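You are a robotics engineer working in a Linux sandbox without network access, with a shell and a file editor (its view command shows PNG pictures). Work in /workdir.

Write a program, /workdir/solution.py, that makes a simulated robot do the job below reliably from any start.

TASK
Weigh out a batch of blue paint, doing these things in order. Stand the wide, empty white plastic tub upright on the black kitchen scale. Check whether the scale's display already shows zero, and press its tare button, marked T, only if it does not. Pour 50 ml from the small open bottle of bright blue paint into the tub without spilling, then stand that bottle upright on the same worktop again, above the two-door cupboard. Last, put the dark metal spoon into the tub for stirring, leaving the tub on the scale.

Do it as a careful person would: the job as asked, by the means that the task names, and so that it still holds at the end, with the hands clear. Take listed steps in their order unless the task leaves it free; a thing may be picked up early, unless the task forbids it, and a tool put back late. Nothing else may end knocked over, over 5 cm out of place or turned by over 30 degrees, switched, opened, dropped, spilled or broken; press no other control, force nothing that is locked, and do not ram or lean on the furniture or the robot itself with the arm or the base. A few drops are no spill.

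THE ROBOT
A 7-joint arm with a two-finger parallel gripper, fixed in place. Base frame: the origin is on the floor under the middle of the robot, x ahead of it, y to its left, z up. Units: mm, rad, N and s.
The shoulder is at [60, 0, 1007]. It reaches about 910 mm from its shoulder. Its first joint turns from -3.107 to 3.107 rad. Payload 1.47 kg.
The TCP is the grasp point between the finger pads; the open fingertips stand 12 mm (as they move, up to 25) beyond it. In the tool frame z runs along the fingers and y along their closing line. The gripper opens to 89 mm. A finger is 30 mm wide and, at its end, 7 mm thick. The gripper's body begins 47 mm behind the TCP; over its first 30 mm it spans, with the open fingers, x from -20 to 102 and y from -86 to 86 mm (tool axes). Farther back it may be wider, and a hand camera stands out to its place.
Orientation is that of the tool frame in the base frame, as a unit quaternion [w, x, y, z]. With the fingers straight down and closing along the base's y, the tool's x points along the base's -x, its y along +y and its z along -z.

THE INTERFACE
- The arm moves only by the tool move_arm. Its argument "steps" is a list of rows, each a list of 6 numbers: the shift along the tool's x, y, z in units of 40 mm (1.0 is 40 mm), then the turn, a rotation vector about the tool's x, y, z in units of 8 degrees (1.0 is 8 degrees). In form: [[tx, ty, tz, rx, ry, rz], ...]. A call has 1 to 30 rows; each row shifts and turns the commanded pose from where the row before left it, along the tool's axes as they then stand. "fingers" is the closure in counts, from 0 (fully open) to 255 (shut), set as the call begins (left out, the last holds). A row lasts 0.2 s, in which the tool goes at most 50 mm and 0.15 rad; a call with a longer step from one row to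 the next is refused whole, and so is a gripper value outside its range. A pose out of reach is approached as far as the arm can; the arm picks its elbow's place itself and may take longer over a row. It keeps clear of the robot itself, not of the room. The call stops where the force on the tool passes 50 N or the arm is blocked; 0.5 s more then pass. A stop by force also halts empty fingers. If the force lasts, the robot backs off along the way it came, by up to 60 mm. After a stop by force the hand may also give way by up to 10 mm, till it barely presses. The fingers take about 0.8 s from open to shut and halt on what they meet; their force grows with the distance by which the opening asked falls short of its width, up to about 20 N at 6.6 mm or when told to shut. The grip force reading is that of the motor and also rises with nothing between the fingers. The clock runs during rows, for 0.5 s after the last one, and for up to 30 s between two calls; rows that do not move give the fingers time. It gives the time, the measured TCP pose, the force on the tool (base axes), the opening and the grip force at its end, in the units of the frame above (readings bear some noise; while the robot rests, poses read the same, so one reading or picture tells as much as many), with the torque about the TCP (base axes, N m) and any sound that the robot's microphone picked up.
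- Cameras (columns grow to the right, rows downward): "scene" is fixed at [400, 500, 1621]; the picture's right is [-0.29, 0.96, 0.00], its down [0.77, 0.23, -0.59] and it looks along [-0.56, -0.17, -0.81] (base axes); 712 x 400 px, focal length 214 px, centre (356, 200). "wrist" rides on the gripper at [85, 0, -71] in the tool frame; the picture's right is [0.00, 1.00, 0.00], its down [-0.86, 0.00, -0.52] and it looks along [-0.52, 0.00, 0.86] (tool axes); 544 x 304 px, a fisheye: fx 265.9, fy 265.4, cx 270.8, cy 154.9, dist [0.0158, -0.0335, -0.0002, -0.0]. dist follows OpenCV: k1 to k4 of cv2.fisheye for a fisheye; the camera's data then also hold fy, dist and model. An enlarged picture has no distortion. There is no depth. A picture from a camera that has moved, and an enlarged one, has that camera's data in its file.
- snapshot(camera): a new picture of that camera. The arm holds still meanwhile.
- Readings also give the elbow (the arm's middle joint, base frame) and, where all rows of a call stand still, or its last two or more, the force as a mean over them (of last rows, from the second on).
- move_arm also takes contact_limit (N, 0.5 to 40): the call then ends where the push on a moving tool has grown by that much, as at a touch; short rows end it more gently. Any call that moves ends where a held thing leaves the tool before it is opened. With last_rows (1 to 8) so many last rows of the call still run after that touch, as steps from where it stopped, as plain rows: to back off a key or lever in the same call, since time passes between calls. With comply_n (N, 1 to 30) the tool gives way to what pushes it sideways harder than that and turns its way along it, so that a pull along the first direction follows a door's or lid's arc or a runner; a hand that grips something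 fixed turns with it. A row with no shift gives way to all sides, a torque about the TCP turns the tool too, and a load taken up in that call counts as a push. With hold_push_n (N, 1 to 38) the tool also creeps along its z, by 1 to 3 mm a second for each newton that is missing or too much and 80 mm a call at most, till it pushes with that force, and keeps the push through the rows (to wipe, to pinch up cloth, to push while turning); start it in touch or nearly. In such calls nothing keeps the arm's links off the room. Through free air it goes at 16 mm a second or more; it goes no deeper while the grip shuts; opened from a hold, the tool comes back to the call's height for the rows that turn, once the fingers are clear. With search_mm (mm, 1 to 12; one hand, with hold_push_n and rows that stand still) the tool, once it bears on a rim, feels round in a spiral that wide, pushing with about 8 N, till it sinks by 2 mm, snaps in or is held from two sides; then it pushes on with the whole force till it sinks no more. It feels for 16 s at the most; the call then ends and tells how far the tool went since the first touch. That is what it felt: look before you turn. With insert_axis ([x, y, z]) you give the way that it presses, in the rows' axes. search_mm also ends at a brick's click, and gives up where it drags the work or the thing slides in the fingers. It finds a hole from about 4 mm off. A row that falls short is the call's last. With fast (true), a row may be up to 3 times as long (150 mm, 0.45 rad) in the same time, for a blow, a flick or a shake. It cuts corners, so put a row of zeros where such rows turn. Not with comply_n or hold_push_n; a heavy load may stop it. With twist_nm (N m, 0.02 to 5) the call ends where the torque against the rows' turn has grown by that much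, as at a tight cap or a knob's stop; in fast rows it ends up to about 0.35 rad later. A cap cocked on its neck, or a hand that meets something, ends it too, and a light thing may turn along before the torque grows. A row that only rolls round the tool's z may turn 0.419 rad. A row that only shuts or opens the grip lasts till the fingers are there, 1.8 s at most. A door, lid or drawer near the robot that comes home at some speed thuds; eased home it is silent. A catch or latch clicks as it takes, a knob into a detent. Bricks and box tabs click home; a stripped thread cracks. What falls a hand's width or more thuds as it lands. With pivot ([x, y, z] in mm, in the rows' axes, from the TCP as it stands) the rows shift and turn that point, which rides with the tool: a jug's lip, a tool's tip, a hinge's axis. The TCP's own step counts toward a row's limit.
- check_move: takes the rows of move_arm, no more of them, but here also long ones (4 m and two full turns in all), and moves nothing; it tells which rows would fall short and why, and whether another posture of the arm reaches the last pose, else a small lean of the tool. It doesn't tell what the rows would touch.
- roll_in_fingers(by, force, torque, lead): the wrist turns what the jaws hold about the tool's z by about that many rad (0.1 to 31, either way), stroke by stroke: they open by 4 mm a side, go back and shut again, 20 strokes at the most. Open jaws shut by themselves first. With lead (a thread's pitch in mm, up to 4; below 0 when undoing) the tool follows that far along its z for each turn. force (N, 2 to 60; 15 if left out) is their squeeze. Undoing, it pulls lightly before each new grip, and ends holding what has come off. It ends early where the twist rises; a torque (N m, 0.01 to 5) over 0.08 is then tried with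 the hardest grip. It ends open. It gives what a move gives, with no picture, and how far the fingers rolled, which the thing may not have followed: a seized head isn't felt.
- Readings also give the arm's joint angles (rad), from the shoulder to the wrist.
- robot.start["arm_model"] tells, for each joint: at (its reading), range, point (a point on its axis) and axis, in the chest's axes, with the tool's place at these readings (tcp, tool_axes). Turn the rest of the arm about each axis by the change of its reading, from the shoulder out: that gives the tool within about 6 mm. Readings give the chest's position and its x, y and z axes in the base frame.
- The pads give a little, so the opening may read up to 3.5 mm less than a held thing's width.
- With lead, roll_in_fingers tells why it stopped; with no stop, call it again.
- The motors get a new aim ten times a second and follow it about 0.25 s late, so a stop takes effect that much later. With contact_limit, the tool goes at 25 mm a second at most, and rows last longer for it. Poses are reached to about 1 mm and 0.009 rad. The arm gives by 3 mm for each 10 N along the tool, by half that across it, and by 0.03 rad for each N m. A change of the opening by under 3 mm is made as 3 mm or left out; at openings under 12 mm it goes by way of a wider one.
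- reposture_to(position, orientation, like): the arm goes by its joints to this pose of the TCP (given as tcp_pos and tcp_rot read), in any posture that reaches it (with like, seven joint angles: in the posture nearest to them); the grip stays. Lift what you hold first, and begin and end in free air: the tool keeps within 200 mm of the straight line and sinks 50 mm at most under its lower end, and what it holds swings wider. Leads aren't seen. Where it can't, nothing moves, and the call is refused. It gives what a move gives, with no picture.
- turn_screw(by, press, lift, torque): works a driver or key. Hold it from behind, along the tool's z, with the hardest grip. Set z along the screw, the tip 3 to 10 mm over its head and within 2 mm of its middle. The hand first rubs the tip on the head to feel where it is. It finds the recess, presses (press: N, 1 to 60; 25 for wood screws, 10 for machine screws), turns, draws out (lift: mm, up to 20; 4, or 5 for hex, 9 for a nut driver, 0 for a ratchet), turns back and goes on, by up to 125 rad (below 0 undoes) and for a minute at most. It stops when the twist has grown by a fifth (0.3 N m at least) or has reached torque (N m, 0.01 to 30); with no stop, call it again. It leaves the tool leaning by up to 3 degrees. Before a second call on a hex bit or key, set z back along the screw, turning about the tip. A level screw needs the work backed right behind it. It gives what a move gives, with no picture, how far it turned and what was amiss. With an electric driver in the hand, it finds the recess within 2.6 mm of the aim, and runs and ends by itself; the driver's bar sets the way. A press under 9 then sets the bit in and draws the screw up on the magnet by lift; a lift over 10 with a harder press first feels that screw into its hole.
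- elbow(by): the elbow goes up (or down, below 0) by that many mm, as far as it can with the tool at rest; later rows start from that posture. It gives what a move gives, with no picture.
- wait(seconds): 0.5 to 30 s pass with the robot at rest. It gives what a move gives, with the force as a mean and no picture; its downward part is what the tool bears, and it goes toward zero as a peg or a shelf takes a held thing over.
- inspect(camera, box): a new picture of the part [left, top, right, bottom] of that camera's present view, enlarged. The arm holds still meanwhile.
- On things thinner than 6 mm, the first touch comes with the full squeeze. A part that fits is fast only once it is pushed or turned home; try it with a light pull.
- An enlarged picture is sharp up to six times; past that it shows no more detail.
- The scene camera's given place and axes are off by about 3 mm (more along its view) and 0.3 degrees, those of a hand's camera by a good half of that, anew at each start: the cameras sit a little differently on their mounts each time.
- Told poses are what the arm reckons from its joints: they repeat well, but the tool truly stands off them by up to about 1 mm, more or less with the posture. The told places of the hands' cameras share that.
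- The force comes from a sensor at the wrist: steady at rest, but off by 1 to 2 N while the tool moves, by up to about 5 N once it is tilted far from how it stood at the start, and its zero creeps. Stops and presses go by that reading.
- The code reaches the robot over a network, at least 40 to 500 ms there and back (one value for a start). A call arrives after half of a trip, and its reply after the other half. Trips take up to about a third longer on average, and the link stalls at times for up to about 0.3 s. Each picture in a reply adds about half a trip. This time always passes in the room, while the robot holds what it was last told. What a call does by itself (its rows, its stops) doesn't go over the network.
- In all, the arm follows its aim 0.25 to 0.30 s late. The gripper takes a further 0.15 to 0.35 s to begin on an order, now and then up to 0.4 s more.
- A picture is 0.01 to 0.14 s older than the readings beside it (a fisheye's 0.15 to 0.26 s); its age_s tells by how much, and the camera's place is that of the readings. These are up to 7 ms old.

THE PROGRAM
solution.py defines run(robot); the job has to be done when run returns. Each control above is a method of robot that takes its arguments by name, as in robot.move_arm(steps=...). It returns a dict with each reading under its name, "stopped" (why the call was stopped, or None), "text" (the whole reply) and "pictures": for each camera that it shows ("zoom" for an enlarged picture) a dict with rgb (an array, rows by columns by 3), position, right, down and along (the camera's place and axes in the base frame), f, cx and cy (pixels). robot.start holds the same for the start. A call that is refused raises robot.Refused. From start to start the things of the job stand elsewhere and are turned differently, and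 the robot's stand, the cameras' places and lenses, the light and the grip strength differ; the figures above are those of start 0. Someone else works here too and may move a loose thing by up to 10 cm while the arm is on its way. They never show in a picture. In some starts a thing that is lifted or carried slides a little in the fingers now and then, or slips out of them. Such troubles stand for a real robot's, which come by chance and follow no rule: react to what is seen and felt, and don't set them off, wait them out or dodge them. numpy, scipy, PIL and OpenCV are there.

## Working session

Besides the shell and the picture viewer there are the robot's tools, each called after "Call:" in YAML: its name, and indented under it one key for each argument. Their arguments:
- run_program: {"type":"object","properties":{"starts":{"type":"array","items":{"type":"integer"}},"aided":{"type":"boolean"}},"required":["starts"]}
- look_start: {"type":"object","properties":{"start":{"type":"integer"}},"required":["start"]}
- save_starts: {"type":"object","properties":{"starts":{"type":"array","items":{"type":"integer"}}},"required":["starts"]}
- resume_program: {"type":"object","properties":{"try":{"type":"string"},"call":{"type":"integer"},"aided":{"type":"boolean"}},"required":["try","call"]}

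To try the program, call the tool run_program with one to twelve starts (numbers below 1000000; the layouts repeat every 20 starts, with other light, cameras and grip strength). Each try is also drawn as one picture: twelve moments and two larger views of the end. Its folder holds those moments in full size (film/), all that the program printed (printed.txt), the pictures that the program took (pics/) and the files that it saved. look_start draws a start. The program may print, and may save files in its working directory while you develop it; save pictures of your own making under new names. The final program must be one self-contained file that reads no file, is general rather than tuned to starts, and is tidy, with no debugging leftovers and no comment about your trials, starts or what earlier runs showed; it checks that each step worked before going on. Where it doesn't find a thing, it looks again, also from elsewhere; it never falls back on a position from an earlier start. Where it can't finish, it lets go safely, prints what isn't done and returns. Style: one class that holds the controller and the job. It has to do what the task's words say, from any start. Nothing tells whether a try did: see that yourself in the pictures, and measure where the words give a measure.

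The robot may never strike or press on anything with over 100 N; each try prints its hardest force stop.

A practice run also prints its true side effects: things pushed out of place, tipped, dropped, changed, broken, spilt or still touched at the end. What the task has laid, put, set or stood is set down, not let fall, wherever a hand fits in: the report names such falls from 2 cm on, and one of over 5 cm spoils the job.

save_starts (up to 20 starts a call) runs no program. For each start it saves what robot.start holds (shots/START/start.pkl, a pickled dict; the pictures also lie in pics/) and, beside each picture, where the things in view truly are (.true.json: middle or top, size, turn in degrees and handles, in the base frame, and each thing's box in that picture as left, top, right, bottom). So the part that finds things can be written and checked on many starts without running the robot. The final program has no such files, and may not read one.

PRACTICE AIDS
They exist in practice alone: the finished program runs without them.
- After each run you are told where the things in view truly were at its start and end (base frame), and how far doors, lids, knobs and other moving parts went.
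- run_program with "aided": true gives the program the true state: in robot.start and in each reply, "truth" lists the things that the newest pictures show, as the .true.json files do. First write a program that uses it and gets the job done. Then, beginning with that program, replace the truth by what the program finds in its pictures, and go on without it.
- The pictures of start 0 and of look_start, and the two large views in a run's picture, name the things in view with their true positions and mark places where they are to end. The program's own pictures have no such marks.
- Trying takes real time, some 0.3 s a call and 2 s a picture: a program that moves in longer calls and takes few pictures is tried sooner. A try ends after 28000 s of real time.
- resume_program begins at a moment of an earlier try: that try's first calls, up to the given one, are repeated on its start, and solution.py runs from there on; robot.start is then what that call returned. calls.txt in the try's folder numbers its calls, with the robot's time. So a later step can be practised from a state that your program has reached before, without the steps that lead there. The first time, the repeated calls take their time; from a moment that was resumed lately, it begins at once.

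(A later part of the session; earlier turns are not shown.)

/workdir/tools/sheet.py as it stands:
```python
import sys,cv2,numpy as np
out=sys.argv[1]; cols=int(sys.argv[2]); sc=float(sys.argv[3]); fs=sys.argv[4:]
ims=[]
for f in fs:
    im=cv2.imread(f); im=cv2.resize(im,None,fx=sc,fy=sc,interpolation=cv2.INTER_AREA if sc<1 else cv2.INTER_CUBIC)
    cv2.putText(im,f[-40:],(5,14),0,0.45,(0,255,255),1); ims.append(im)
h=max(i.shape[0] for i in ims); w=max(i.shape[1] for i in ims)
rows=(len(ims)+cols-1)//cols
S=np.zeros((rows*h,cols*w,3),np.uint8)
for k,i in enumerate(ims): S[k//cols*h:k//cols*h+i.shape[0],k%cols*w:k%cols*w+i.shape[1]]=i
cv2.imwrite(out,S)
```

View /workdir/view/a.png

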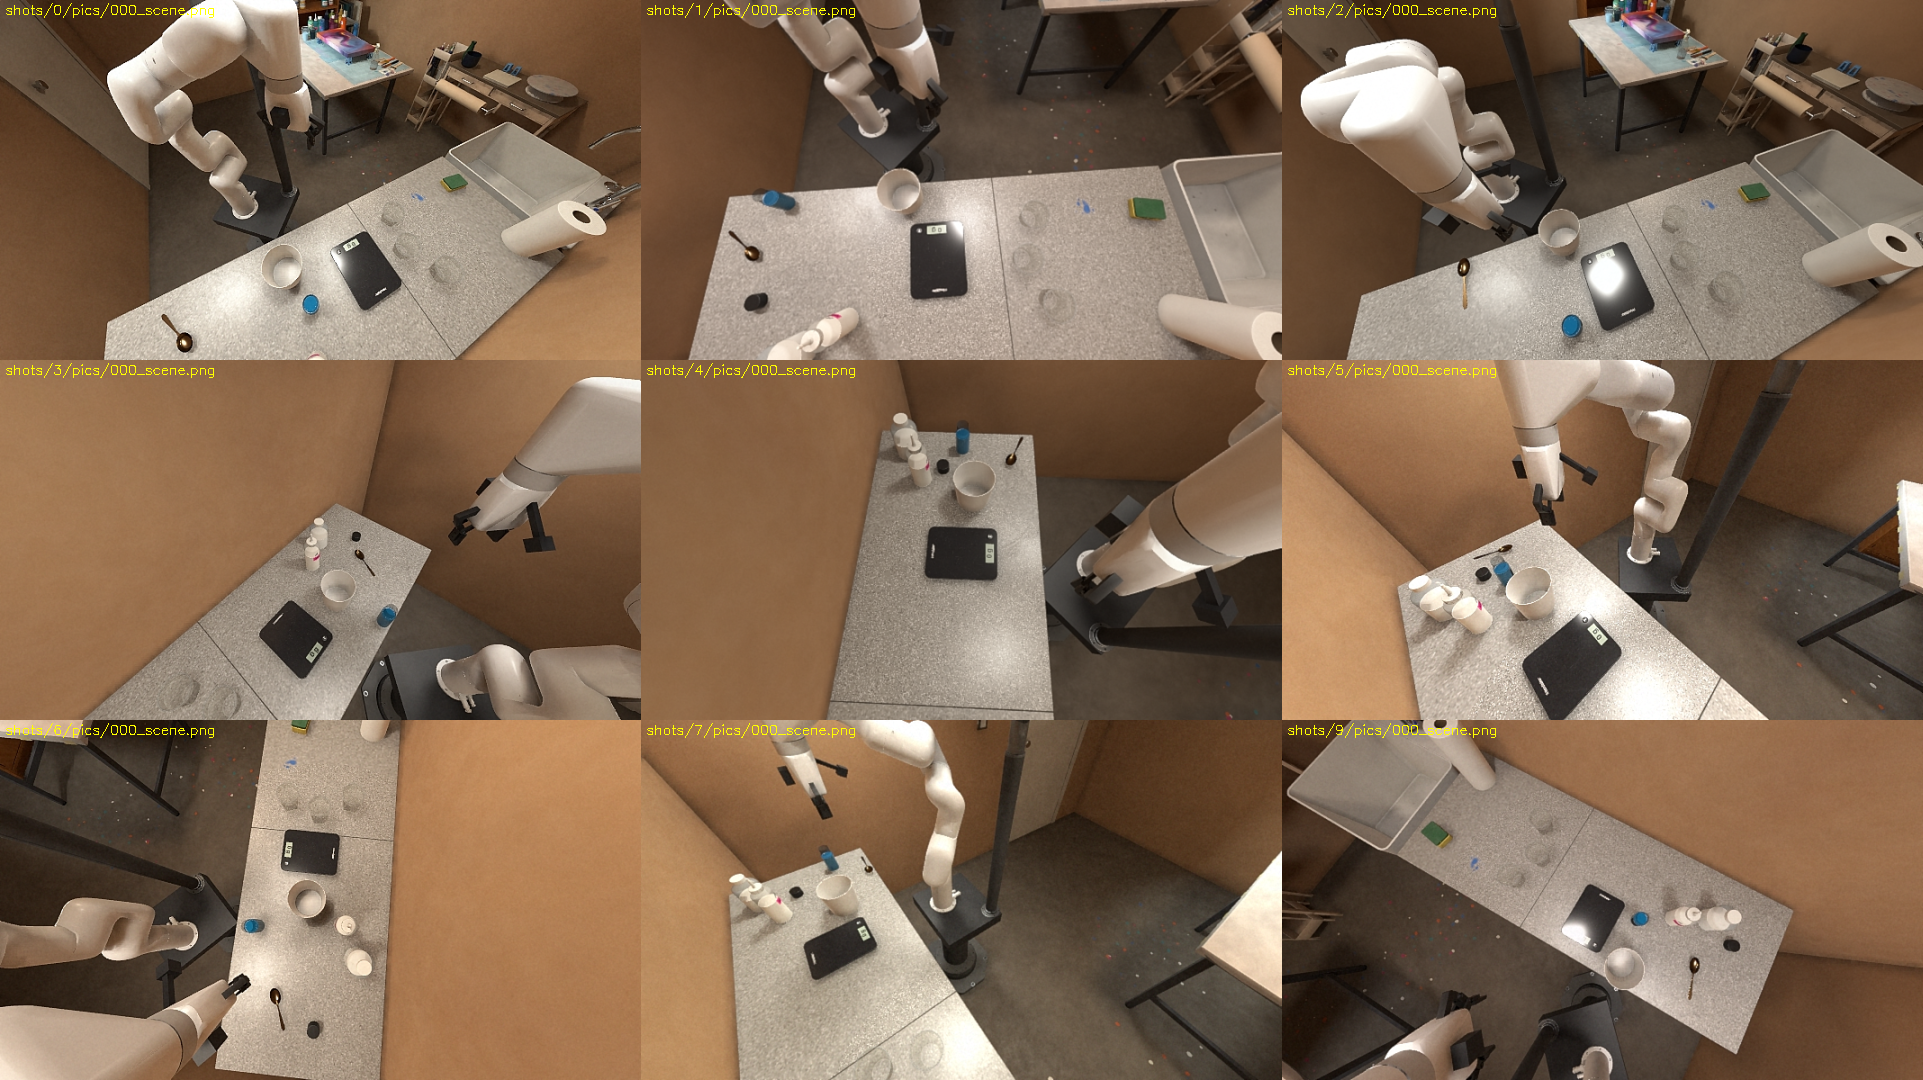

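View /workdir/view/b.png

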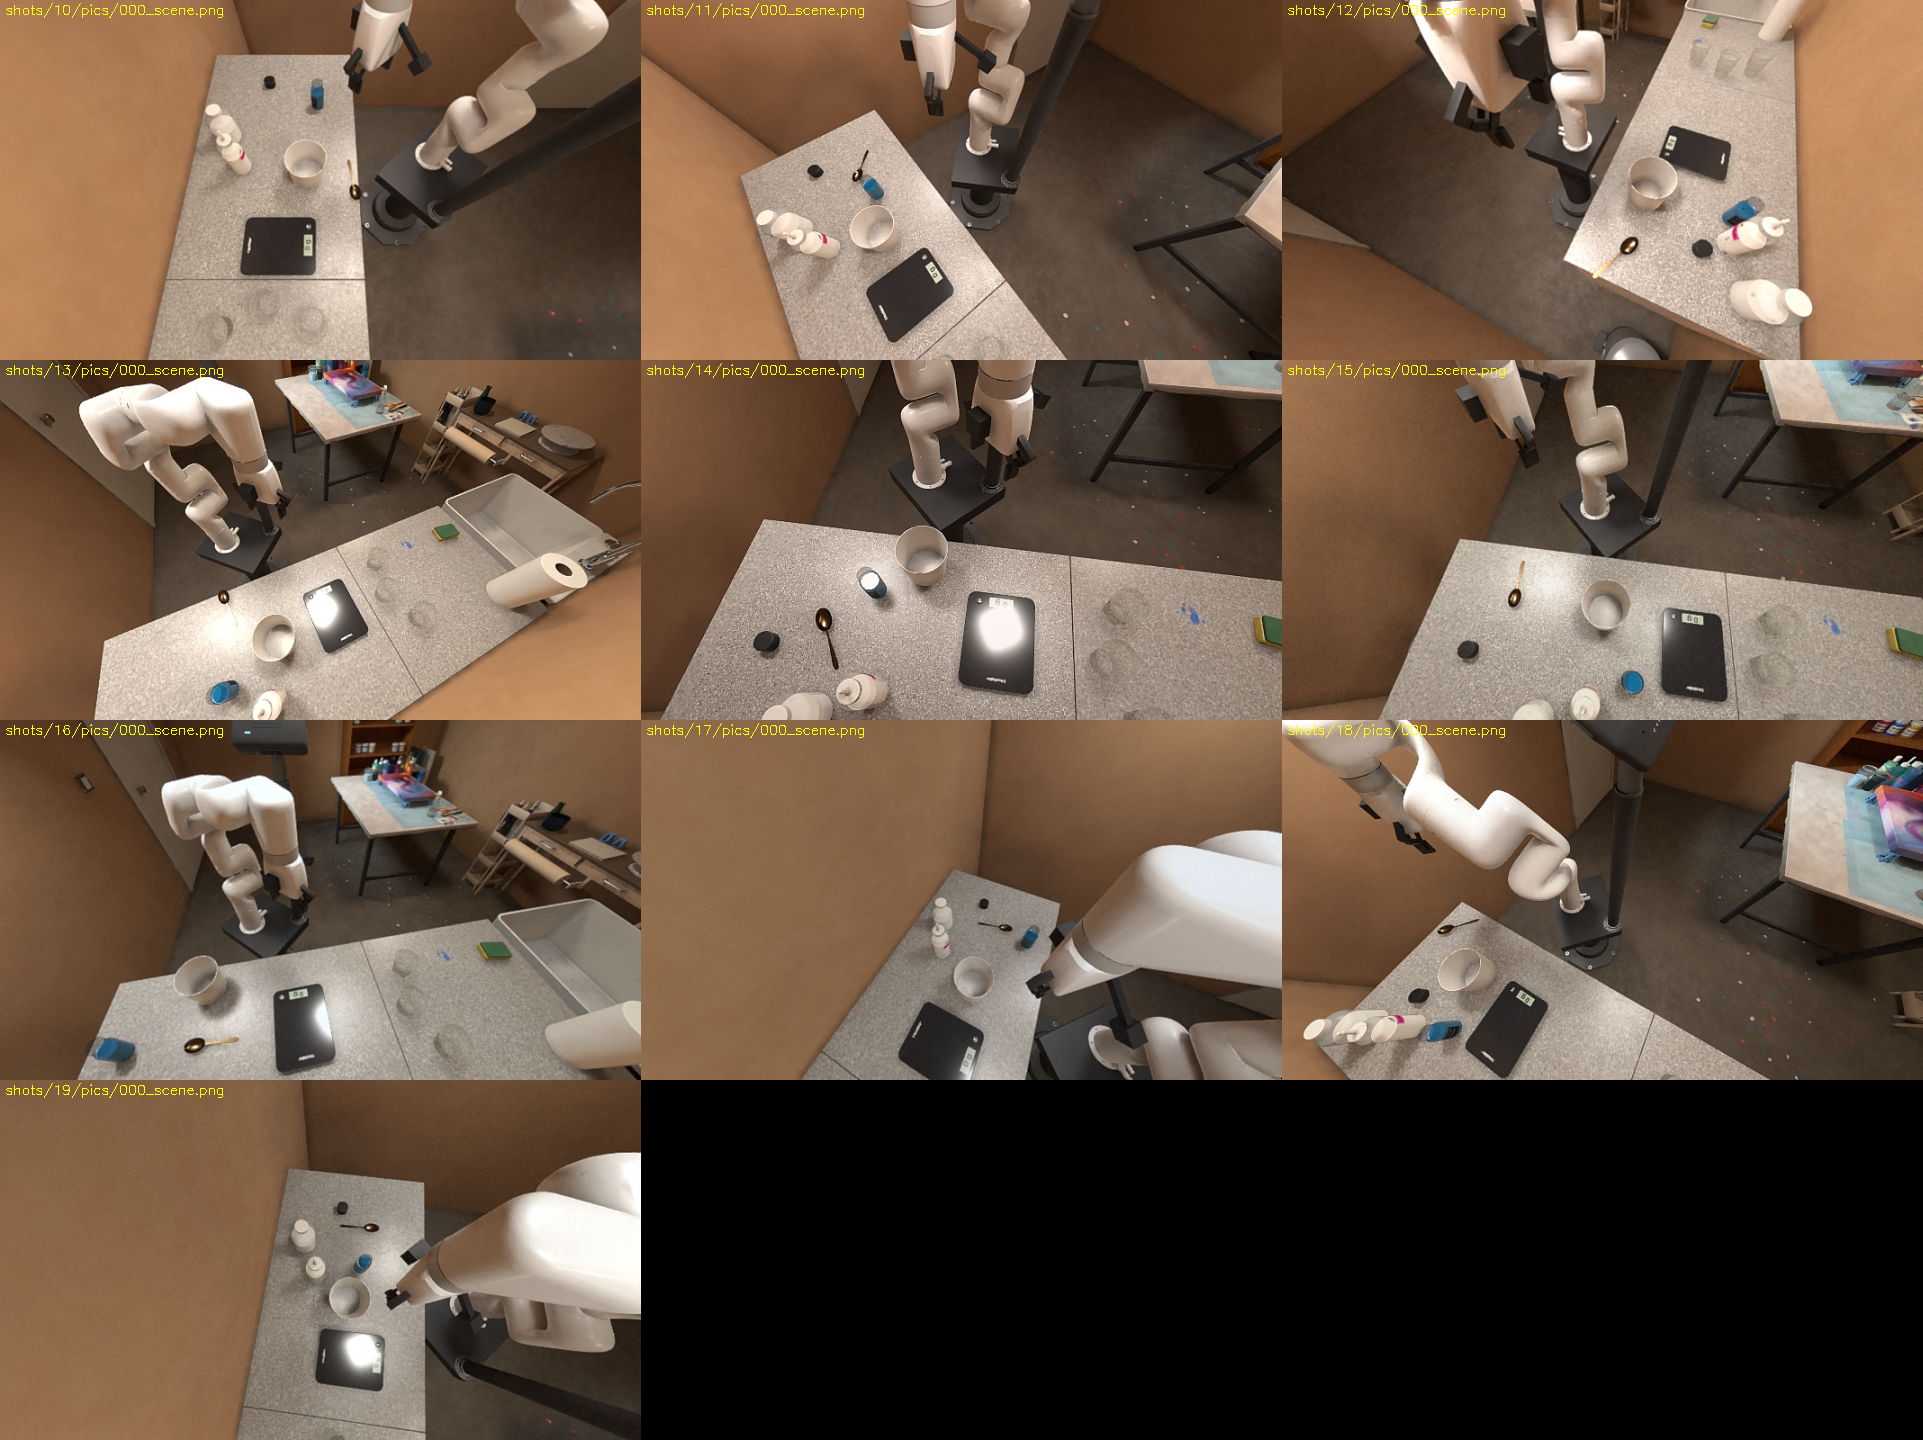

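```bash
cd /workdir; cat > solution.py <<'E'
import numpy as np, os, sys, time
from scipy.spatial.transform import Rotation as Rot
def quatR(q): return Rot.from_quat([q[1],q[2],q[3],q[0]]).as_matrix()
def down(yaw):
    x=np.array([np.cos(yaw),np.sin(yaw),0]); z=np.array([0,0,-1.]); return np.c_[x,np.cross(z,x),z]
class C:
    def __init__(s,robot):
        s.r=robot; s.p=np.array(robot.start['tcp_pos'],float); s.R=quatR(robot.start['tcp_rot'])
    def go(s,p,R,**kw):
        p=np.array(p,float); rv=Rot.from_matrix(s.R.T@R).as_rotvec()
        n=int(max(1,np.ceil(np.linalg.norm(p-s.p)/35),np.ceil(np.linalg.norm(rv)/0.13)))
        rows=[];Rc=s.R
        for i in range(n):
            rows.append(list(Rc.T@(p-s.p)/n/40)+list(rv/n/np.radians(8))); Rc=Rc@Rot.from_rotvec(rv/n).as_matrix()
        o=s.r.move_arm(steps=[[float(v) for v in r] for r in rows],**kw); s.p=p; s.R=R
        print(p,o['tcp_pos'],o['stopped'],list(o.get('pictures',{})))
        return o
def run(robot):
    print(os.getcwd(),os.listdir('.'),os.path.exists('/workdir/tools'))
    print([m for m in dir(robot) if not m.startswith('_')])
    c=C(robot)
    T={t['name']:t for t in robot.start['truth']}
    for n in('rinse tub','cyan paint bottle','old spoon'):
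        print(T[n])
    o=robot.inspect(camera='scene',box=[280,250,400,360]); print(o['text']); print({k:(v if k!='rgb' else v.shape) for k,v in o['pictures']['zoom'].items()})
    o=robot.inspect(camera='scene',box=[360,250,460,350]); print({k:(v if k!='rgb' else v.shape) for k,v in o['pictures']['zoom'].items()})
    o=robot.inspect(camera='scene',box=[260,60,400,190])
    o=robot.inspect(camera='wrist',box=[350,90,420,150]); print(o['text']);print({k:(v if k!='rgb' else v.shape) for k,v in o['pictures']['zoom'].items()})
    o=robot.inspect(camera='wrist',box=[300,180,380,260])
    o=c.go([200,540,1050],down(np.radians(225))); print(o['text']); print(o.keys())
    o=robot.snapshot(camera='wrist'); print(o['text'])
    o=robot.inspect(camera='wrist',box=[200,60,340,180])
    print(robot.check_move(steps=[[0,0,1,0,0,0],[0,30,0,0,0,0]])['text'])
    o=c.go([200,540,1200],down(np.radians(225)))
    o=c.go([400,300,1200],down(np.radians(225)))
    o=robot.snapshot(camera='wrist')
    o=robot.snapshot(camera='scene')
    o=robot.wait(seconds=1); print(o['text'])
E
```

```text
(no output)
```

Call:
run_program:
  starts: [0]
  aided: true

```text
start 0: the program ran to its end; ended at 15 s after 14 calls; force stops 0; side effects: none; picture: runs/003_start0/film.png
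truly, at the start (base frame, mm): rinse tub middle [296.0, 346.0, 930.0], turned -66.0 degrees; kitchen scale pan top [213.0, 619.0, 888.0], turned -45.0 degrees; kitchen scale tare button middle [178.0, 506.0, 889.0], slid to -0.0 (shut 0.0, open 2.0); cyan paint bottle middle [366.0, 462.0, 930.0], turned -11.0 degrees; paint cupboard worktop top [480.0, 380.0, 870.0], turned -45.0 degrees; old spoon middle [548.0, 85.0, 873.0], turned -106.0 degrees
truly, at the end (base frame, mm): rinse tub middle [296.0, 346.0, 930.0], turned -66.0 degrees; kitchen scale pan top [213.0, 619.0, 888.0], turned -45.0 degrees; kitchen scale tare button middle [178.0, 506.0, 889.0], slid to -0.0 (shut 0.0, open 2.0); cyan paint bottle middle [366.0, 462.0, 930.0], turned -11.0 degrees; paint cupboard worktop top [480.0, 380.0, 870.0], turned -45.0 degrees; old spoon middle [548.0, 85.0, 873.0], turned -106.0 degrees; white nozzle tip middle [497.0, 521.0, 1077.0], turned -45.0 degrees; white nozzle cap middle [497.0, 521.0, 1053.0], turned -45.0 degrees; white bottle cap middle [624.0, 479.0, 1015.0], turned -45.0 degrees; white squeeze bottle middle [497.0, 521.0, 955.0], turned -45.0 degrees; white paint bottle middle [624.0, 479.0, 945.0], turned -45.0 degrees; cyan bottle cap middle [707.0, 212.0, 885.0], turned 45.0 degrees
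truly, parts that move: kitchen scale tare button slides from 0 (shut) to 2 (open) mm: -0 at the start, -0 to -0 on the way, -0 at the end
]}
{'name': 'cyan paint bottle', 'centre': [366.0, 462.0, 930.0], 'size': [49.0, 49.0, 120.0], 'yaw': -11.0, 'tilt': 0, 'foot_top_z': [870.0, 990.0]}
{'name': 'old spoon', 'centre': [548.0, 85.0, 873.0], 'size': [155.0, 39.0, 11.0], 'yaw': -106.0, 'tilt': 4, 'foot_top_z': [861.0, 884.0]}
3.64 times; it has an f, cx and cy of its own
{'position': array([ 400.,  500., 1621.]), 'right': array([-0.2864,  0.9581,  0.    ]), 'down': array([ 0.7749,  0.2316, -0.5881]), 'along': array([-0.5634, -0.1684, -0.8088]), 'f': 779.9, 'cx': 414.2, 'cy': -181.8, 'age_s': 0.098, 'rgb': (400, 712, 3)}
{'position': array([ 400.,  500., 1621.]), 'right': array([-0.2864,  0.9581,  0.    ]), 'down': array([ 0.7749,  0.2316, -0.5881]), 'along': array([-0.5634, -0.1684, -0.8088]), 'f': 857.9, 'cx': 140.0, 'cy': -200.0, 'age_s': 0.098, 'rgb': (400, 712, 3)}
6.09 times; it has an f, cx and cy of its own
{'position': array([ -45. ,  318.8, 1340.6]), 'right': array([ 9.e-04,  1.e+00, -2.e-04]), 'down': array([ 8.568e-01, -7.000e-04,  5.157e-01]), 'along': array([ 5.157e-01, -7.000e-04, -8.568e-01]), 'f': 1618.1, 'cx': -496.3, 'cy': 513.8, 'age_s': 0.193, 'rgb': (544, 544, 3)}
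[ 200.  540. 1050.] [199.3, 540.0, 1051.4] None []
time: 5.1
tcp_pos: [199.3, 540.0, 1051.4]
tcp_rot: [-0.002, -0.38, 0.925, -0.002]
force: [0.3, 0.7, -0.1]
torque: [-0.11, 0.04, 0.0]
opening: 88.8
finger_force: 0.1
joint angles: [1.449, 0.286, -0.159, 1.438, 0.045, 1.424, -2.634]
elbow: [84.1, 131.1, 1273.0]
joints allow a turn about the tool's z of: [6.109, -0.349]
chest position: [-0.1, -0.1, 1006.9]
chest axes: [[1.0, 0.0, 0.0], [0.0, 1.0, 0.0], [0.0, 0.0, 1.0]]
dict_keys(['stopped', 'text', 'time', 'tcp_pos', 'tcp_rot', 'force', 'torque', 'opening', 'finger_force', 'joint angles', 'elbow', "joints allow a turn about the tool's z of", 'chest position', 'chest axes', 'truth', 'pictures'])
taken
would fall short: row 2 (row 2: the arm is stretched; short by 1009.0 mm and 0.0 rad; no clear posture reaches the last pose from here)
[ 200.  540. 1200.] [199.3, 539.7, 1196.0] None []
[ 400.  300. 1200.] [400.0, 300.2, 1193.6] None []
time: 14.4
tcp_pos: [400.1, 300.2, 1193.7]
tcp_rot: [0.0, -0.383, 0.924, 0.001]
force: [0.6, 0.4, -0.2]
mean force: [0.57, 0.41, -0.24]
torque: [-0.07, 0.08, 0.01]
opening: 88.8
finger_force: 0.0
joint angles: [-0.681, 0.183, 1.588, 1.361, -0.185, 1.78, -3.06]
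elbow: [134.1, 7.9, 1295.1]
chest position: [-0.1, -0.1, 1006.9]
chest axes: [[1.0, 0.0, 0.0], [0.0, 1.0, 0.0], [0.0, 0.0, 1.0]]
```

```bash
cd /workdir; ls -R runs/003_start0 | head -60; head -c 700 runs/003_start0/printed.txt; cat runs/003_start0/calls.txt; cd runs/003_start0/pics; python3 ../../../tools/sheet.py ../../../view/a.png 3 0.9 $(ls *.png | grep -v ^000)
```

```text
runs/003_start0:
calls.txt
film
film.png
pics
printed.txt
solution.py

runs/003_start0/film:
00_0s.png
01_0s.png
02_5s.png
03_5s.png
04_5s.png
05_12s.png
06_12s.png
07_13s.png
08_13s.png
09_13s.png
10_15s.png
11_15s.png

runs/003_start0/pics:
000_scene.json
000_scene.png
000_wrist.json
000_wrist.png
001_zoom.json
001_zoom.png
002_zoom.json
002_zoom.png
003_zoom.json
003_zoom.png
004_zoom.json
004_zoom.png
005_zoom.json
005_zoom.png
008_wrist.json
008_wrist.png
009_zoom.json
009_zoom.png
014_wrist.json
014_wrist.png
015_scene.json
015_scene.png
/workdir/runs/003_start0 ['.link', 'solution.py', 'printed.txt', 'pics'] True
['Refused', 'start']
{'name': 'rinse tub', 'centre': [296.0, 346.0, 930.0], 'size': [126.0, 123.0, 120.0], 'yaw': -66.0, 'tilt': 0, 'foot_top_z': [870.0, 990.0]}
{'name': 'cyan paint bottle', 'centre': [366.0, 462.0, 930.0], 'size': [49.0, 49.0, 120.0], 'yaw': -11.0, 'tilt': 0, 'foot_top_z': [870.0, 990.0]}
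{'name': 'old spoon', 'centre': [548.0, 85.0, 873.0], 'size': [155.0, 39.0, 11.0], 'yaw': -106.0, 'tilt': 4, 'foot_top_z': [861.0, 884.0]}
3.64 times; it has an f, cx and cy of its own
{'position': array([ 400.,  500., 1621.]), 'right': array([-0.2864,  0.9581,  0.    ]), 'down': array([ 0.7749,  0.2316, -0.58811 0.1 s inspect
2 0.4 s inspect
3 0.7 s inspect
4 1.0 s inspect
5 1.3 s inspect
6 5.1 s move_arm
7 5.3 s snapshot
8 5.5 s inspect
9 5.8 s check_move
10 7.8 s move_arm
11 12.2 s move_arm
12 12.4 s snapshot
13 12.7 s snapshot
14 14.4 s wait
```

View /workdir/view/a.png

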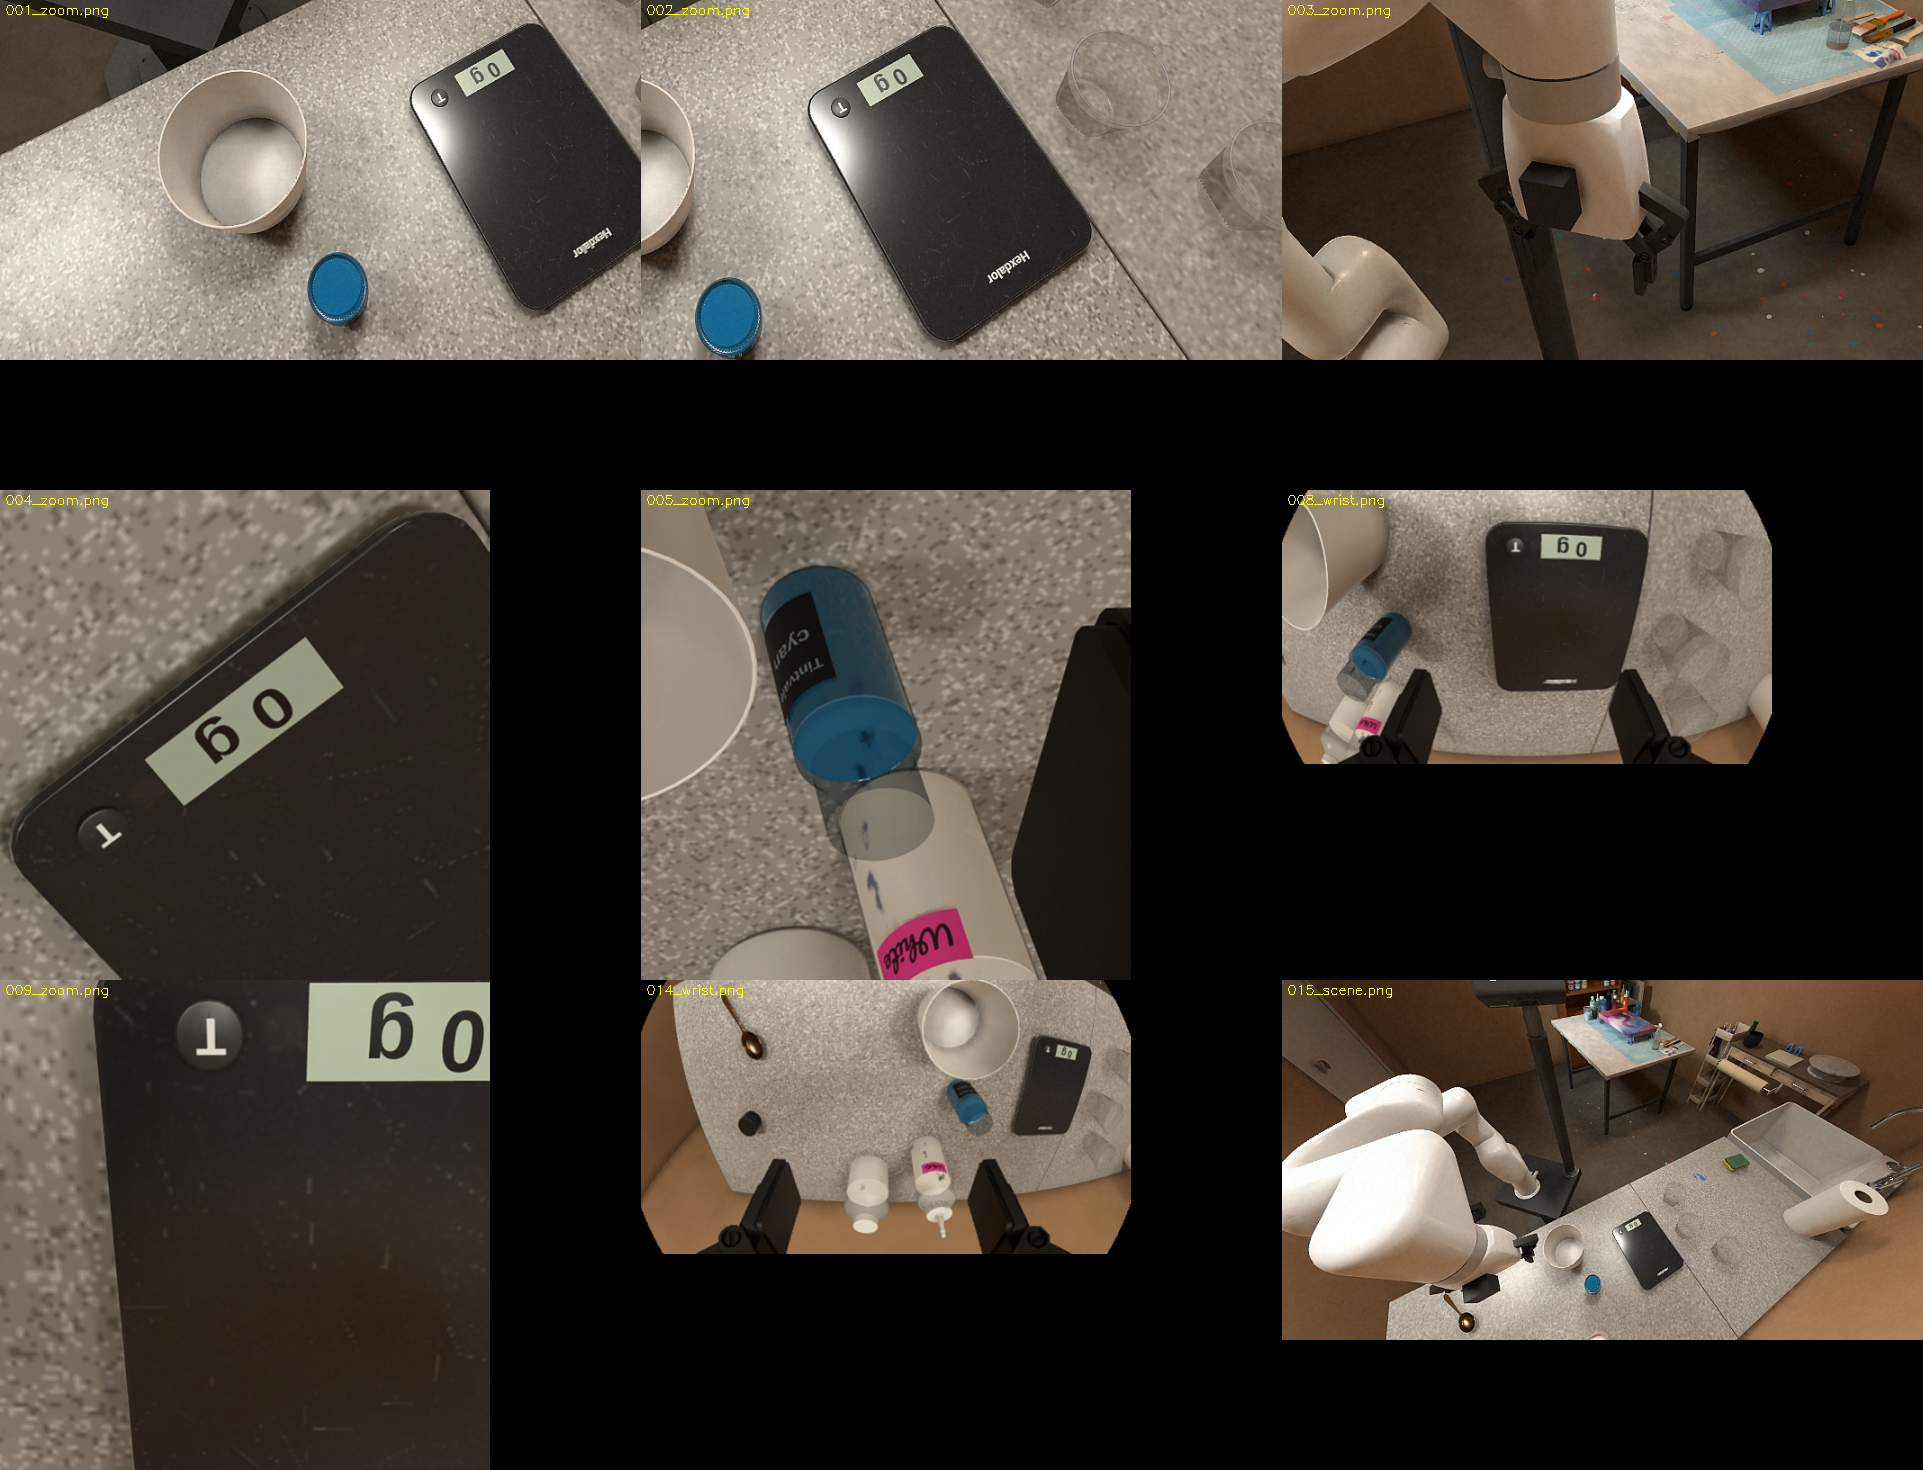

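```bash
cd /workdir; cat > tools/dev.py <<'E'
import numpy as np, os, sys, time, pickle, cv2
from scipy.spatial.transform import Rotation as Rot
np.set_printoptions(precision=2,suppress=True,linewidth=200)
def quatR(q): return Rot.from_quat([q[1],q[2],q[3],q[0]]).as_matrix()
def Rquat(R):
    q=Rot.from_matrix(R).as_quat(); return [float(q[3]),float(q[0]),float(q[1]),float(q[2])]
def rot(ax,a): ax=np.array(ax,float); return Rot.from_rotvec(ax/np.linalg.norm(ax)*a).as_matrix()
def down(yaw):
    x=np.array([np.cos(yaw),np.sin(yaw),0]); z=np.array([0,0,-1.]); return np.c_[x,np.cross(z,x),z]
def side(az,al,s=1):
    f=np.array([np.cos(az),np.sin(az),0]); a=np.array([0,0,1.])
    z=f*np.cos(al)-a*np.sin(al); x=s*(a*np.cos(al)+f*np.sin(al)); return np.c_[x,np.cross(z,x),z]
def proj(pic,P):
    d=np.atleast_2d(P)-pic['position']; c=np.c_[d@pic['right'],d@pic['down'],d@pic['along']]
    if pic.get('model')=='fisheye':
        r=np.hypot(c[:,0],c[:,1])+1e-9; t=np.arctan2(r,c[:,2]); k=pic['dist']
        td=t*(1+k[0]*t**2+k[1]*t**4+k[2]*t**6+k[3]*t**8)
        return np.c_[pic['cx']+pic['f']*td*c[:,0]/r,pic['cy']+pic['fy']*td*c[:,1]/r]
    return np.c_[pic['cx']+pic['f']*c[:,0]/c[:,2],pic['cy']+pic['f']*c[:,1]/c[:,2]]
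class C:
    def __init__(s,robot):
        s.r=robot; s.take(robot.start); s.scene=robot.start.get('pictures',{}).get('scene')
    def take(s,o):
        s.o=o; s.p=np.array(o['tcp_pos'],float); s.R=quatR(o['tcp_rot']); return o
    def rows(s,poses,step=35,turn=0.12):
        rows=[];pc=s.p;Rc=s.R
        for p,R in poses:
            p=np.array(p,float); rv=Rot.from_matrix(Rc.T@R).as_rotvec(); d=p-pc
            n=int(max(1,np.ceil(np.linalg.norm(d)/step),np.ceil(np.linalg.norm(rv)/turn)))
            for i in range(n):
                rows.append([float(v) for v in list(Rc.T@d/n/40)+list(rv/n/np.radians(8))]); Rc=Rc@Rot.from_rotvec(rv/n).as_matrix()
            pc=p
        return rows
    def path(s,poses,step=35,turn=0.12,still=0,**kw):
        rows=s.rows(poses,step,turn)+[[0]*6]*still
        for i in range(0,len(rows),30):
            o=s.take(s.r.move_arm(steps=rows[i:i+30],**kw))
            if o['stopped']: break
        p,R=poses[-1]
        print('t',o['time'],'go',np.array(p),'err',s.p-p,np.degrees(Rot.from_matrix(s.R@R.T).as_rotvec()),o['stopped'],'F',o['force'],'op',o['opening'],o['finger_force'],'q',o['joint angles'])
        return o
    def go(s,p,R=None,**kw): return s.path([(p,s.R if R is None else R)],**kw)
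    def grip(s,n,rows=5):
        o=s.take(s.r.move_arm(steps=[[0]*6]*rows,fingers=n)); print('grip',n,o['opening'],o['finger_force'],o['tcp_pos'],o.get('mean force')); return o
    def zoom(s,cam,P,rad):
        if cam=='scene': pic=s.scene
        else:
            pic=dict(position=s.p+s.R@[85,0,-71],right=s.R@[0,1,0],down=s.R@[-.857,0,-.515],along=s.R@[-.515,0,.857],f=265.9,fy=265.4,cx=270.8,cy=154.9,dist=[0.0158,-0.0335,-0.0002,0],model='fisheye')
        u=proj(pic,P)[0]; h=rad*pic['f']/np.linalg.norm(P-pic['position'])
        W,H=(712,400) if cam=='scene' else (544,304)
        box=[int(np.clip(u[0]-h,0,W-10)),int(np.clip(u[1]-h,0,H-10)),int(np.clip(u[0]+h,10,W)),int(np.clip(u[1]+h,10,H))]
        return s.r.inspect(camera=cam,box=box)['pictures']['zoom']
E
cat > solution.py <<'E'
import sys; sys.path.insert(0,'/workdir/tools')
from dev import *
def run(robot):
    c=C(robot); D=np.radians
    c.go([200,540,1200],down(D(180)))
    c.grip(0,2)
    c.go([200,540,1050])
    c.grip(0,2)
    c.go([200,540,1200])
    c.grip(0,2)
    c.go([200,540,1200])
    c.go([200,540,1050],still=3)
    c.go([200,540,1200],still=3)
    c.go([200,540,1050],step=15)
    c.go([200,540,1200],step=15)
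    for k in range(3): c.go(c.p+[0,0,1])
    for k in range(3): c.go(c.p,rot([1,0,0],D(0.3))@c.R)
    for k in range(3): c.go(c.p+[0.3,0,0])
    # hand pictures
    P=np.array([170,560,1200.])
    R=side(D(100),D(0),1)
    c.go(P,side(D(80),D(20),1)); c.zoom('scene',c.p-c.R[:,2]*110,200)
    print(c.o['text'])
    c.go(P,c.R@rot([0,0,1],D(70))); c.zoom('scene',c.p-c.R[:,2]*110,200); print(c.o['text'])
    for n in (60,120,180,255):
        c.grip(n); c.zoom('scene',c.p-c.R[:,2]*40,100)
    c.grip(0)
    c.go(P,c.R@rot([0,0,1],D(-90))); c.zoom('scene',c.p-c.R[:,2]*110,200); print(c.o['text'])
    c.go(P,c.R@rot([0,0,1],D(-45))); c.zoom('scene',c.p-c.R[:,2]*110,200); print(c.o['text'])
E
python3 - <<'E'
import json,glob,os,numpy as np
np.set_printoptions(precision=0,suppress=True,linewidth=200)
for s in range(20):
    if s==8: continue
    T={}
    for c in('scene','wrist'):
        for t in json.load(open(f'/workdir/shots/{s}/pics/000_{c}.true.json'))['things']: T[t['name']]=t
    if 'paint cupboard worktop' not in T: continue
    w=T['paint cupboard worktop']; a=np.radians(w['yaw']); M=np.array([[np.cos(a),np.sin(a)],[-np.sin(a),np.cos(a)]])
    f=lambda p:M@(np.array(p[:2])-w['top'][:2])
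    print(s,w['yaw'],'sh',f([60,0]),*[f"{n.split()[-2][:3]}{n.split()[-1][:3]}{f(t.get('centre',t.get('top')))}" for n,t in T.items() if n in('rinse tub','kitchen scale pan','cyan paint bottle','old spoon','white nozzle cap','white bottle cap','cyan bottle cap')])
E
```

```text
0 -45.0 sh [ -28. -566.] rintub[-106. -154.] scapan[-358.  -20.] paibot[-139.  -23.] oldspo[ 257. -161.]
1 -45.0 sh [  21. -615.] rintub[-158. -235.] scapan[-253.  -20.] paibot[ 243. -250.] oldspo[ 360. -124.]
2 -45.0 sh [  21. -615.] rintub[-178. -226.] scapan[-292.  -19.] paibot[-136.   28.] oldspo[ 151. -211.] botcap[ 98. 173.]
4 -45.0 sh [ -29. -515.] rintub[163. -67.] scapan[-37. -20.] paibot[369. -24.] oldspo[ 366. -220.]
5 -45.0 sh [  21. -566.] rintub[ 44. -48.] scapan[-162.  -21.] paibot[198. -16.] oldspo[373. -27.] nozcap[107. 112.] botcap[228. 172.] botcap[279.  42.]
6 -45.0 sh [  21. -566.] rintub[-168.  -24.] scapan[-365.  -20.] paibot[ -61. -205.] oldspo[226. -91.] nozcap[-95. 112.] botcap[ 25. 172.] botcap[279.  42.]
7 -90.0 sh [ -21. -498.] rintub[  94. -108.] scapan[-87. -20.] paibot[ 366. -133.] oldspo[ 297. -267.] nozcap[183. 112.]
9 -45.0 sh [  71. -616.] rintub[ -50. -216.] scapan[-221. -101.] paibot[-71. -45.] oldspo[ 205. -134.]
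10 -45.0 sh [  21. -615.] rintub[-116. -116.] scapan[-355.  -20.] paibot[ 175. -149.] oldspo[-139. -269.] nozcap[-86. 112.]
11 -45.0 sh [  71. -616.] rintub[-98. -54.] scapan[-298.  -21.] paibot[  55. -106.] oldspo[ 203. -112.]
12 -90.0 sh [ -21. -498.] rintub[ 182. -146.] scapan[-38. -20.] paibot[157. 107.] oldspo[ 388. -161.]
13 -45.0 sh [  21. -615.] rintub[-105.  -35.] scapan[-313.  -19.] paibot[75. 31.] oldspo[  36. -220.]
14 -45.0 sh [  21. -615.] rintub[ -60. -200.] scapan[-269.  -20.] paibot[  54. -120.] oldspo[140.  13.]
15 -45.0 sh [  21. -566.] rintub[ -82. -113.] scapan[-335.  -20.] paibot[-170.   56.] oldspo[ 202. -162.]
16 -45.0 sh [  21. -566.] rintub[ 128. -207.] scapan[-172.  -21.] paibot[342. -63.] oldspo[ 98. -39.]
18 -45.0 sh [  71. -565.] rintub[ 153. -105.] scapan[-46. -19.] paibot[104.  57.] oldspo[ 368. -202.]
```

Call:
run_program:
  starts: [0]
  aided: true

```text
start 0: the program ran to its end; ended at 58 s after 37 calls; force stops 0; side effects: none; picture: runs/004_start0/film.png
truly, at the start (base frame, mm): rinse tub middle [296.0, 346.0, 930.0], turned -66.0 degrees; kitchen scale pan top [213.0, 619.0, 888.0], turned -45.0 degrees; kitchen scale tare button middle [178.0, 506.0, 889.0], slid to -0.0 (shut 0.0, open 2.0); cyan paint bottle middle [366.0, 462.0, 930.0], turned -11.0 degrees; paint cupboard worktop top [480.0, 380.0, 870.0], turned -45.0 degrees; old spoon middle [548.0, 85.0, 873.0], turned -106.0 degrees
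truly, at the end (base frame, mm): rinse tub middle [296.0, 346.0, 930.0], turned -66.0 degrees; kitchen scale pan top [213.0, 619.0, 888.0], turned -45.0 degrees; kitchen scale tare button middle [178.0, 506.0, 889.0], slid to -0.0 (shut 0.0, open 2.0); cyan paint bottle middle [366.0, 462.0, 930.0], turned -11.0 degrees; paint cupboard worktop top [480.0, 380.0, 870.0], turned -45.0 degrees; old spoon middle [548.0, 85.0, 873.0], turned -106.0 degrees; kitchen scale middle [200.0, 606.0, 879.0], turned -45.0 degrees; mixing cup middle [106.0, 728.0, 917.0], turned 45.0 degrees; mixing cup middle [-7.0, 672.0, 917.0], turned 45.0 degrees; mixing cup middle [149.0, 856.0, 917.0], turned 45.0 degrees; white squeeze bottle middle [497.0, 521.0, 955.0], turned -45.0 degrees
truly, parts that move: kitchen scale tare button slides from 0 (shut) to 2 (open) mm: -0 at the start, -0 to -0 on the way, -0 at the end
.197, 2.22, 1.011, -0.108, -0.927]
time: 35.2
tcp_pos: [170.3, 559.5, 1199.5]
tcp_rot: [-0.37, 0.625, 0.527, 0.442]
force: [1.1, 0.7, 0.3]
torque: [-0.08, 0.05, 0.14]
opening: 88.8
finger_force: 0.0
joint angles: [1.321, -0.248, 0.197, 2.22, 1.011, -0.108, -0.927]
elbow: [45.1, -19.1, 1304.0]
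joints allow a turn about the tool's z of: [4.189, -4.189]
chest position: [-0.1, -0.1, 1006.9]
chest axes: [[1.0, 0.0, 0.0], [0.0, 1.0, 0.0], [0.0, 0.0, 1.0]]
t 38.4 go [ 170.  560. 1200.] err [-0.1  0.3  1.1] [ 0.24  0.21 -0.12] None F [1.2, 0.6, 0.1] op 88.8 0.0 q [1.052, -0.257, 0.45, 2.168, 1.262, -0.054, 0.096]
time: 38.4
tcp_pos: [169.9, 560.3, 1201.1]
tcp_rot: [-0.558, 0.813, 0.071, 0.149]
force: [1.2, 0.6, 0.1]
torque: [-0.06, 0.06, 0.14]
opening: 88.8
finger_force: 0.0
joint angles: [1.052, -0.257, 0.45, 2.168, 1.262, -0.054, 0.096]
elbow: [26.1, -14.1, 1302.1]
joints allow a turn about the tool's z of: [2.967, -5.411]
chest position: [-0.1, -0.1, 1006.9]
chest axes: [[1.0, 0.0, 0.0], [0.0, 1.0, 0.0], [0.0, 0.0, 1.0]]
grip 60 68.0 0.1 [169.8, 560.5, 1200.9] [1.16, 0.6, 0.02]
grip 120 46.8 0.1 [169.8, 560.5, 1200.9] [1.13, 0.59, 0.02]
grip 180 25.9 0.1 [169.8, 560.5, 1200.9] [1.16, 0.54, -0.02]
grip 255 0.0 16.2 [169.8, 560.5, 1200.9] [1.16, 0.55, -0.02]
grip 0 88.8 0.0 [169.8, 560.5, 1200.9] [1.17, 0.49, 0.03]
t 55.0 go [ 170.  560. 1200.] err [-0.7 -0.5 -0.9] [-0.1  -0.14  0.35] None F [0.9, 0.6, 0.0] op 88.8 0.0 q [1.41, -0.251, 0.101, 2.253, 0.834, -0.126, -1.122]
time: 55.0
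tcp_pos: [169.3, 559.5, 1199.1]
tcp_rot: [-0.288, 0.523, 0.628, 0.499]
force: [0.9, 0.6, 0.0]
torque: [-0.06, 0.05, 0.12]
opening: 88.8
finger_force: 0.0
joint angles: [1.41, -0.251, 0.101, 2.253, 0.834, -0.126, -1.122]
elbow: [51.0, -21.0, 1304.0]
joints allow a turn about the tool's z of: [4.538, -3.84]
chest position: [-0.2, -0.1, 1006.9]
chest axes: [[1.0, 0.0, 0.0001], [0.0, 1.0, 0.0], [-0.0001, 0.0, 1.0]]
t 57.4 go [ 170.  560. 1200.] err [ 0.3 -0.1  0.9] [-0.04  0.09  0.07] None F [0.9, 0.5, 0.9] op 88.8 0.2 q [1.482, -0.264, -0.019, 2.299, 0.463, -0.134, -1.581]
time: 57.4
tcp_pos: [170.3, 559.9, 1200.9]
tcp_rot: [-0.076, 0.243, 0.781, 0.571]
force: [0.9, 0.5, 0.9]
torque: [-0.15, 0.06, 0.11]
opening: 88.8
finger_force: 0.2
joint angles: [1.482, -0.264, -0.019, 2.299, 0.463, -0.134, -1.581]
elbow: [59.0, -25.0, 1304.1]
joints allow a turn about the tool's z of: [5.411, -2.967]
chest position: [-0.1, -0.1, 1006.9]
chest axes: [[1.0, 0.0, 0.0], [0.0, 1.0, 0.0], [0.0, 0.0, 1.0]]
```

```bash
cd /workdir; head -22 runs/004_start0/printed.txt | cut -c1-210; cd runs/004_start0/pics; python3 ../../../tools/sheet.py ../../../view/a.png 3 0.75 $(ls *.png | grep -v ^000)
```

```text
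t 2.7 go [ 200  540 1200] err [-1.8 -5.1 -0.1] [ 0.    0.   -0.11] None F [0.4, 0.2, -0.1] op 88.8 0.0 q [1.339, 0.693, -0.098, 0.316, 0.073, 2.131, -1.836]
grip 0 88.8 0.0 [197.2, 534.7, 1200.7] [0.3, 0.02, -0.32]
t 5.8 go [ 200  540 1050] err [0.2 0.7 1.4] [0. 0. 0.] None F [0.7, 0.4, 0.3] op 88.8 0.1 q [1.407, 0.286, -0.11, 1.438, 0.03, 1.419, -1.841]
grip 0 88.8 0.1 [200.4, 540.5, 1050.2] [0.08, 0.27, 0.07]
t 9.2 go [ 200  540 1200] err [-0.7 -1.8 -1. ] [ 0.46 -0.12  0.  ] None F [0.4, 0.3, -0.5] op 88.8 0.1 q [1.318, 0.66, 0.002, 0.386, -0.002, 2.089, -1.822]
grip 0 88.8 0.0 [199.4, 538.0, 1199.0] [0.38, 0.48, -0.21]
t 11.5 go [ 200  540 1200] err [-0.6 -1.9 -1. ] [0. 0. 0.] None F [0.3, 0.5, -0.2] op 88.8 0.1 q [1.318, 0.658, 0.002, 0.387, -0.002, 2.089, -1.822]
t 14.0 go [ 200  540 1050] err [ 0.2 -0.4  0.2] [-0.   -0.    0.11] None F [0.2, 0.6, 0.2] op 88.8 0.0 q [1.285, 0.272, 0.038, 1.461, -0.01, 1.401, -1.815]
t 15.9 go [ 200  540 1200] err [-0.2  0.3 -2.2] [ 0.23 -0.11 -0.11] None F [0.2, 0.5, -0.5] op 88.8 0.1 q [1.306, 0.641, 0.045, 0.426, -0.031, 2.065, -1.813]
t 18.6 go [ 200  540 1050] err [ 0.2 -1.1 -1.3] [-0.34  0.12 -0.  ] None F [0.5, 0.2, -0.4] op 88.8 0.0 q [1.309, 0.271, 0.009, 1.466, -0.003, 1.398, -1.82]
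t 21.7 go [ 200  540 1200] err [-0.6 -0.7 -0.4] [ 0.34 -0.12  0.11] None F [0.6, 0.6, 0.0] op 88.8 0.1 q [1.311, 0.663, 0.026, 0.379, -0.019, 2.089, -1.817]
t 22.6 go [ 199.4  539.3 1200.6] err [ 0.   0.  -1.1] [0. 0. 0.] None F [0.7, 0.6, 0.1] op 88.8 0.0 q [1.311, 0.661, 0.026, 0.382, -0.019, 2.087, -1.817]
t 23.7 go [ 199.4  539.3 1200.5] err [-0.1 -0.5  0.1] [ 0.11  0.   -0.11] None F [0.5, 0.4, 0.1] op 88.8 0.0 q [1.311, 0.644, 0.024, 0.41, -0.017, 2.075, -1.817]
t 25.0 go [ 199.3  538.8 1201.6] err [-0.7 -0.9 -0.5] [-0.   -0.    0.11] None F [0.5, 0.1, 0.0] op 88.8 0.0 q [1.312, 0.677, 0.024, 0.347, -0.017, 2.107, -1.817]
t 26.2 go [ 198.6  537.9 1201.1] err [ 0.5  0.5 -0.2] [-0.3   0.   -0.11] None F [0.3, 0.4, 0.1] op 88.8 0.1 q [1.311, 0.656, 0.024, 0.386, -0.017, 2.086, -1.817]
t 27.3 go [ 199.1  538.4 1200.9] err [ 0.2 -0.3 -0.2] [0.16 0.23 0.  ] None F [0.5, 0.5, 0.2] op 88.8 0.0 q [1.307, 0.569, 0.021, 0.546, -0.009, 2.007, -1.817]
t 28.2 go [ 199.3  538.1 1200.7] err [-0.1  0.2 -0.1] [-0.3  -0.    0.11] None F [0.5, 0.6, 0.1] op 88.8 0.1 q [1.307, 0.567, 0.021, 0.548, -0.009, 2.007, -1.817]
t 29.2 go [ 199.5  538.3 1200.6] err [-0.3 -0.1  1.4] [0. 0. 0.] None F [0.4, 0.4, 0.1] op 88.8 0.0 q [1.307, 0.581, 0.021, 0.52, -0.009, 2.021, -1.817]
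t 30.1 go [ 199.5  538.2 1202. ] err [ 0.8  0.5 -0.1] [-0.    0.   -0.11] None F [0.7, 0.4, 0.0] op 88.8 0.0 q [1.306, 0.597, 0.021, 0.494, -0.009, 2.032, -1.819]
t 31.0 go [ 200.6  538.7 1201.9] err [-0.5  0.  -0.2] [0. 0. 0.] None F [0.6, 0.4, -0.1] op 88.8 0.2 q [1.307, 0.597, 0.021, 0.494, -0.009, 2.032, -1.819]
t 35.2 go [ 170.  560. 1200.] err [ 0.3 -0.5 -0.5] [ 0.33 -0.25  0.14] None F [1.1, 0.7, 0.3] op 88.8 0.0 q [1.321, -0.248, 0.197, 2.22, 1.011, -0.108, -0.927]
time: 35.2
```

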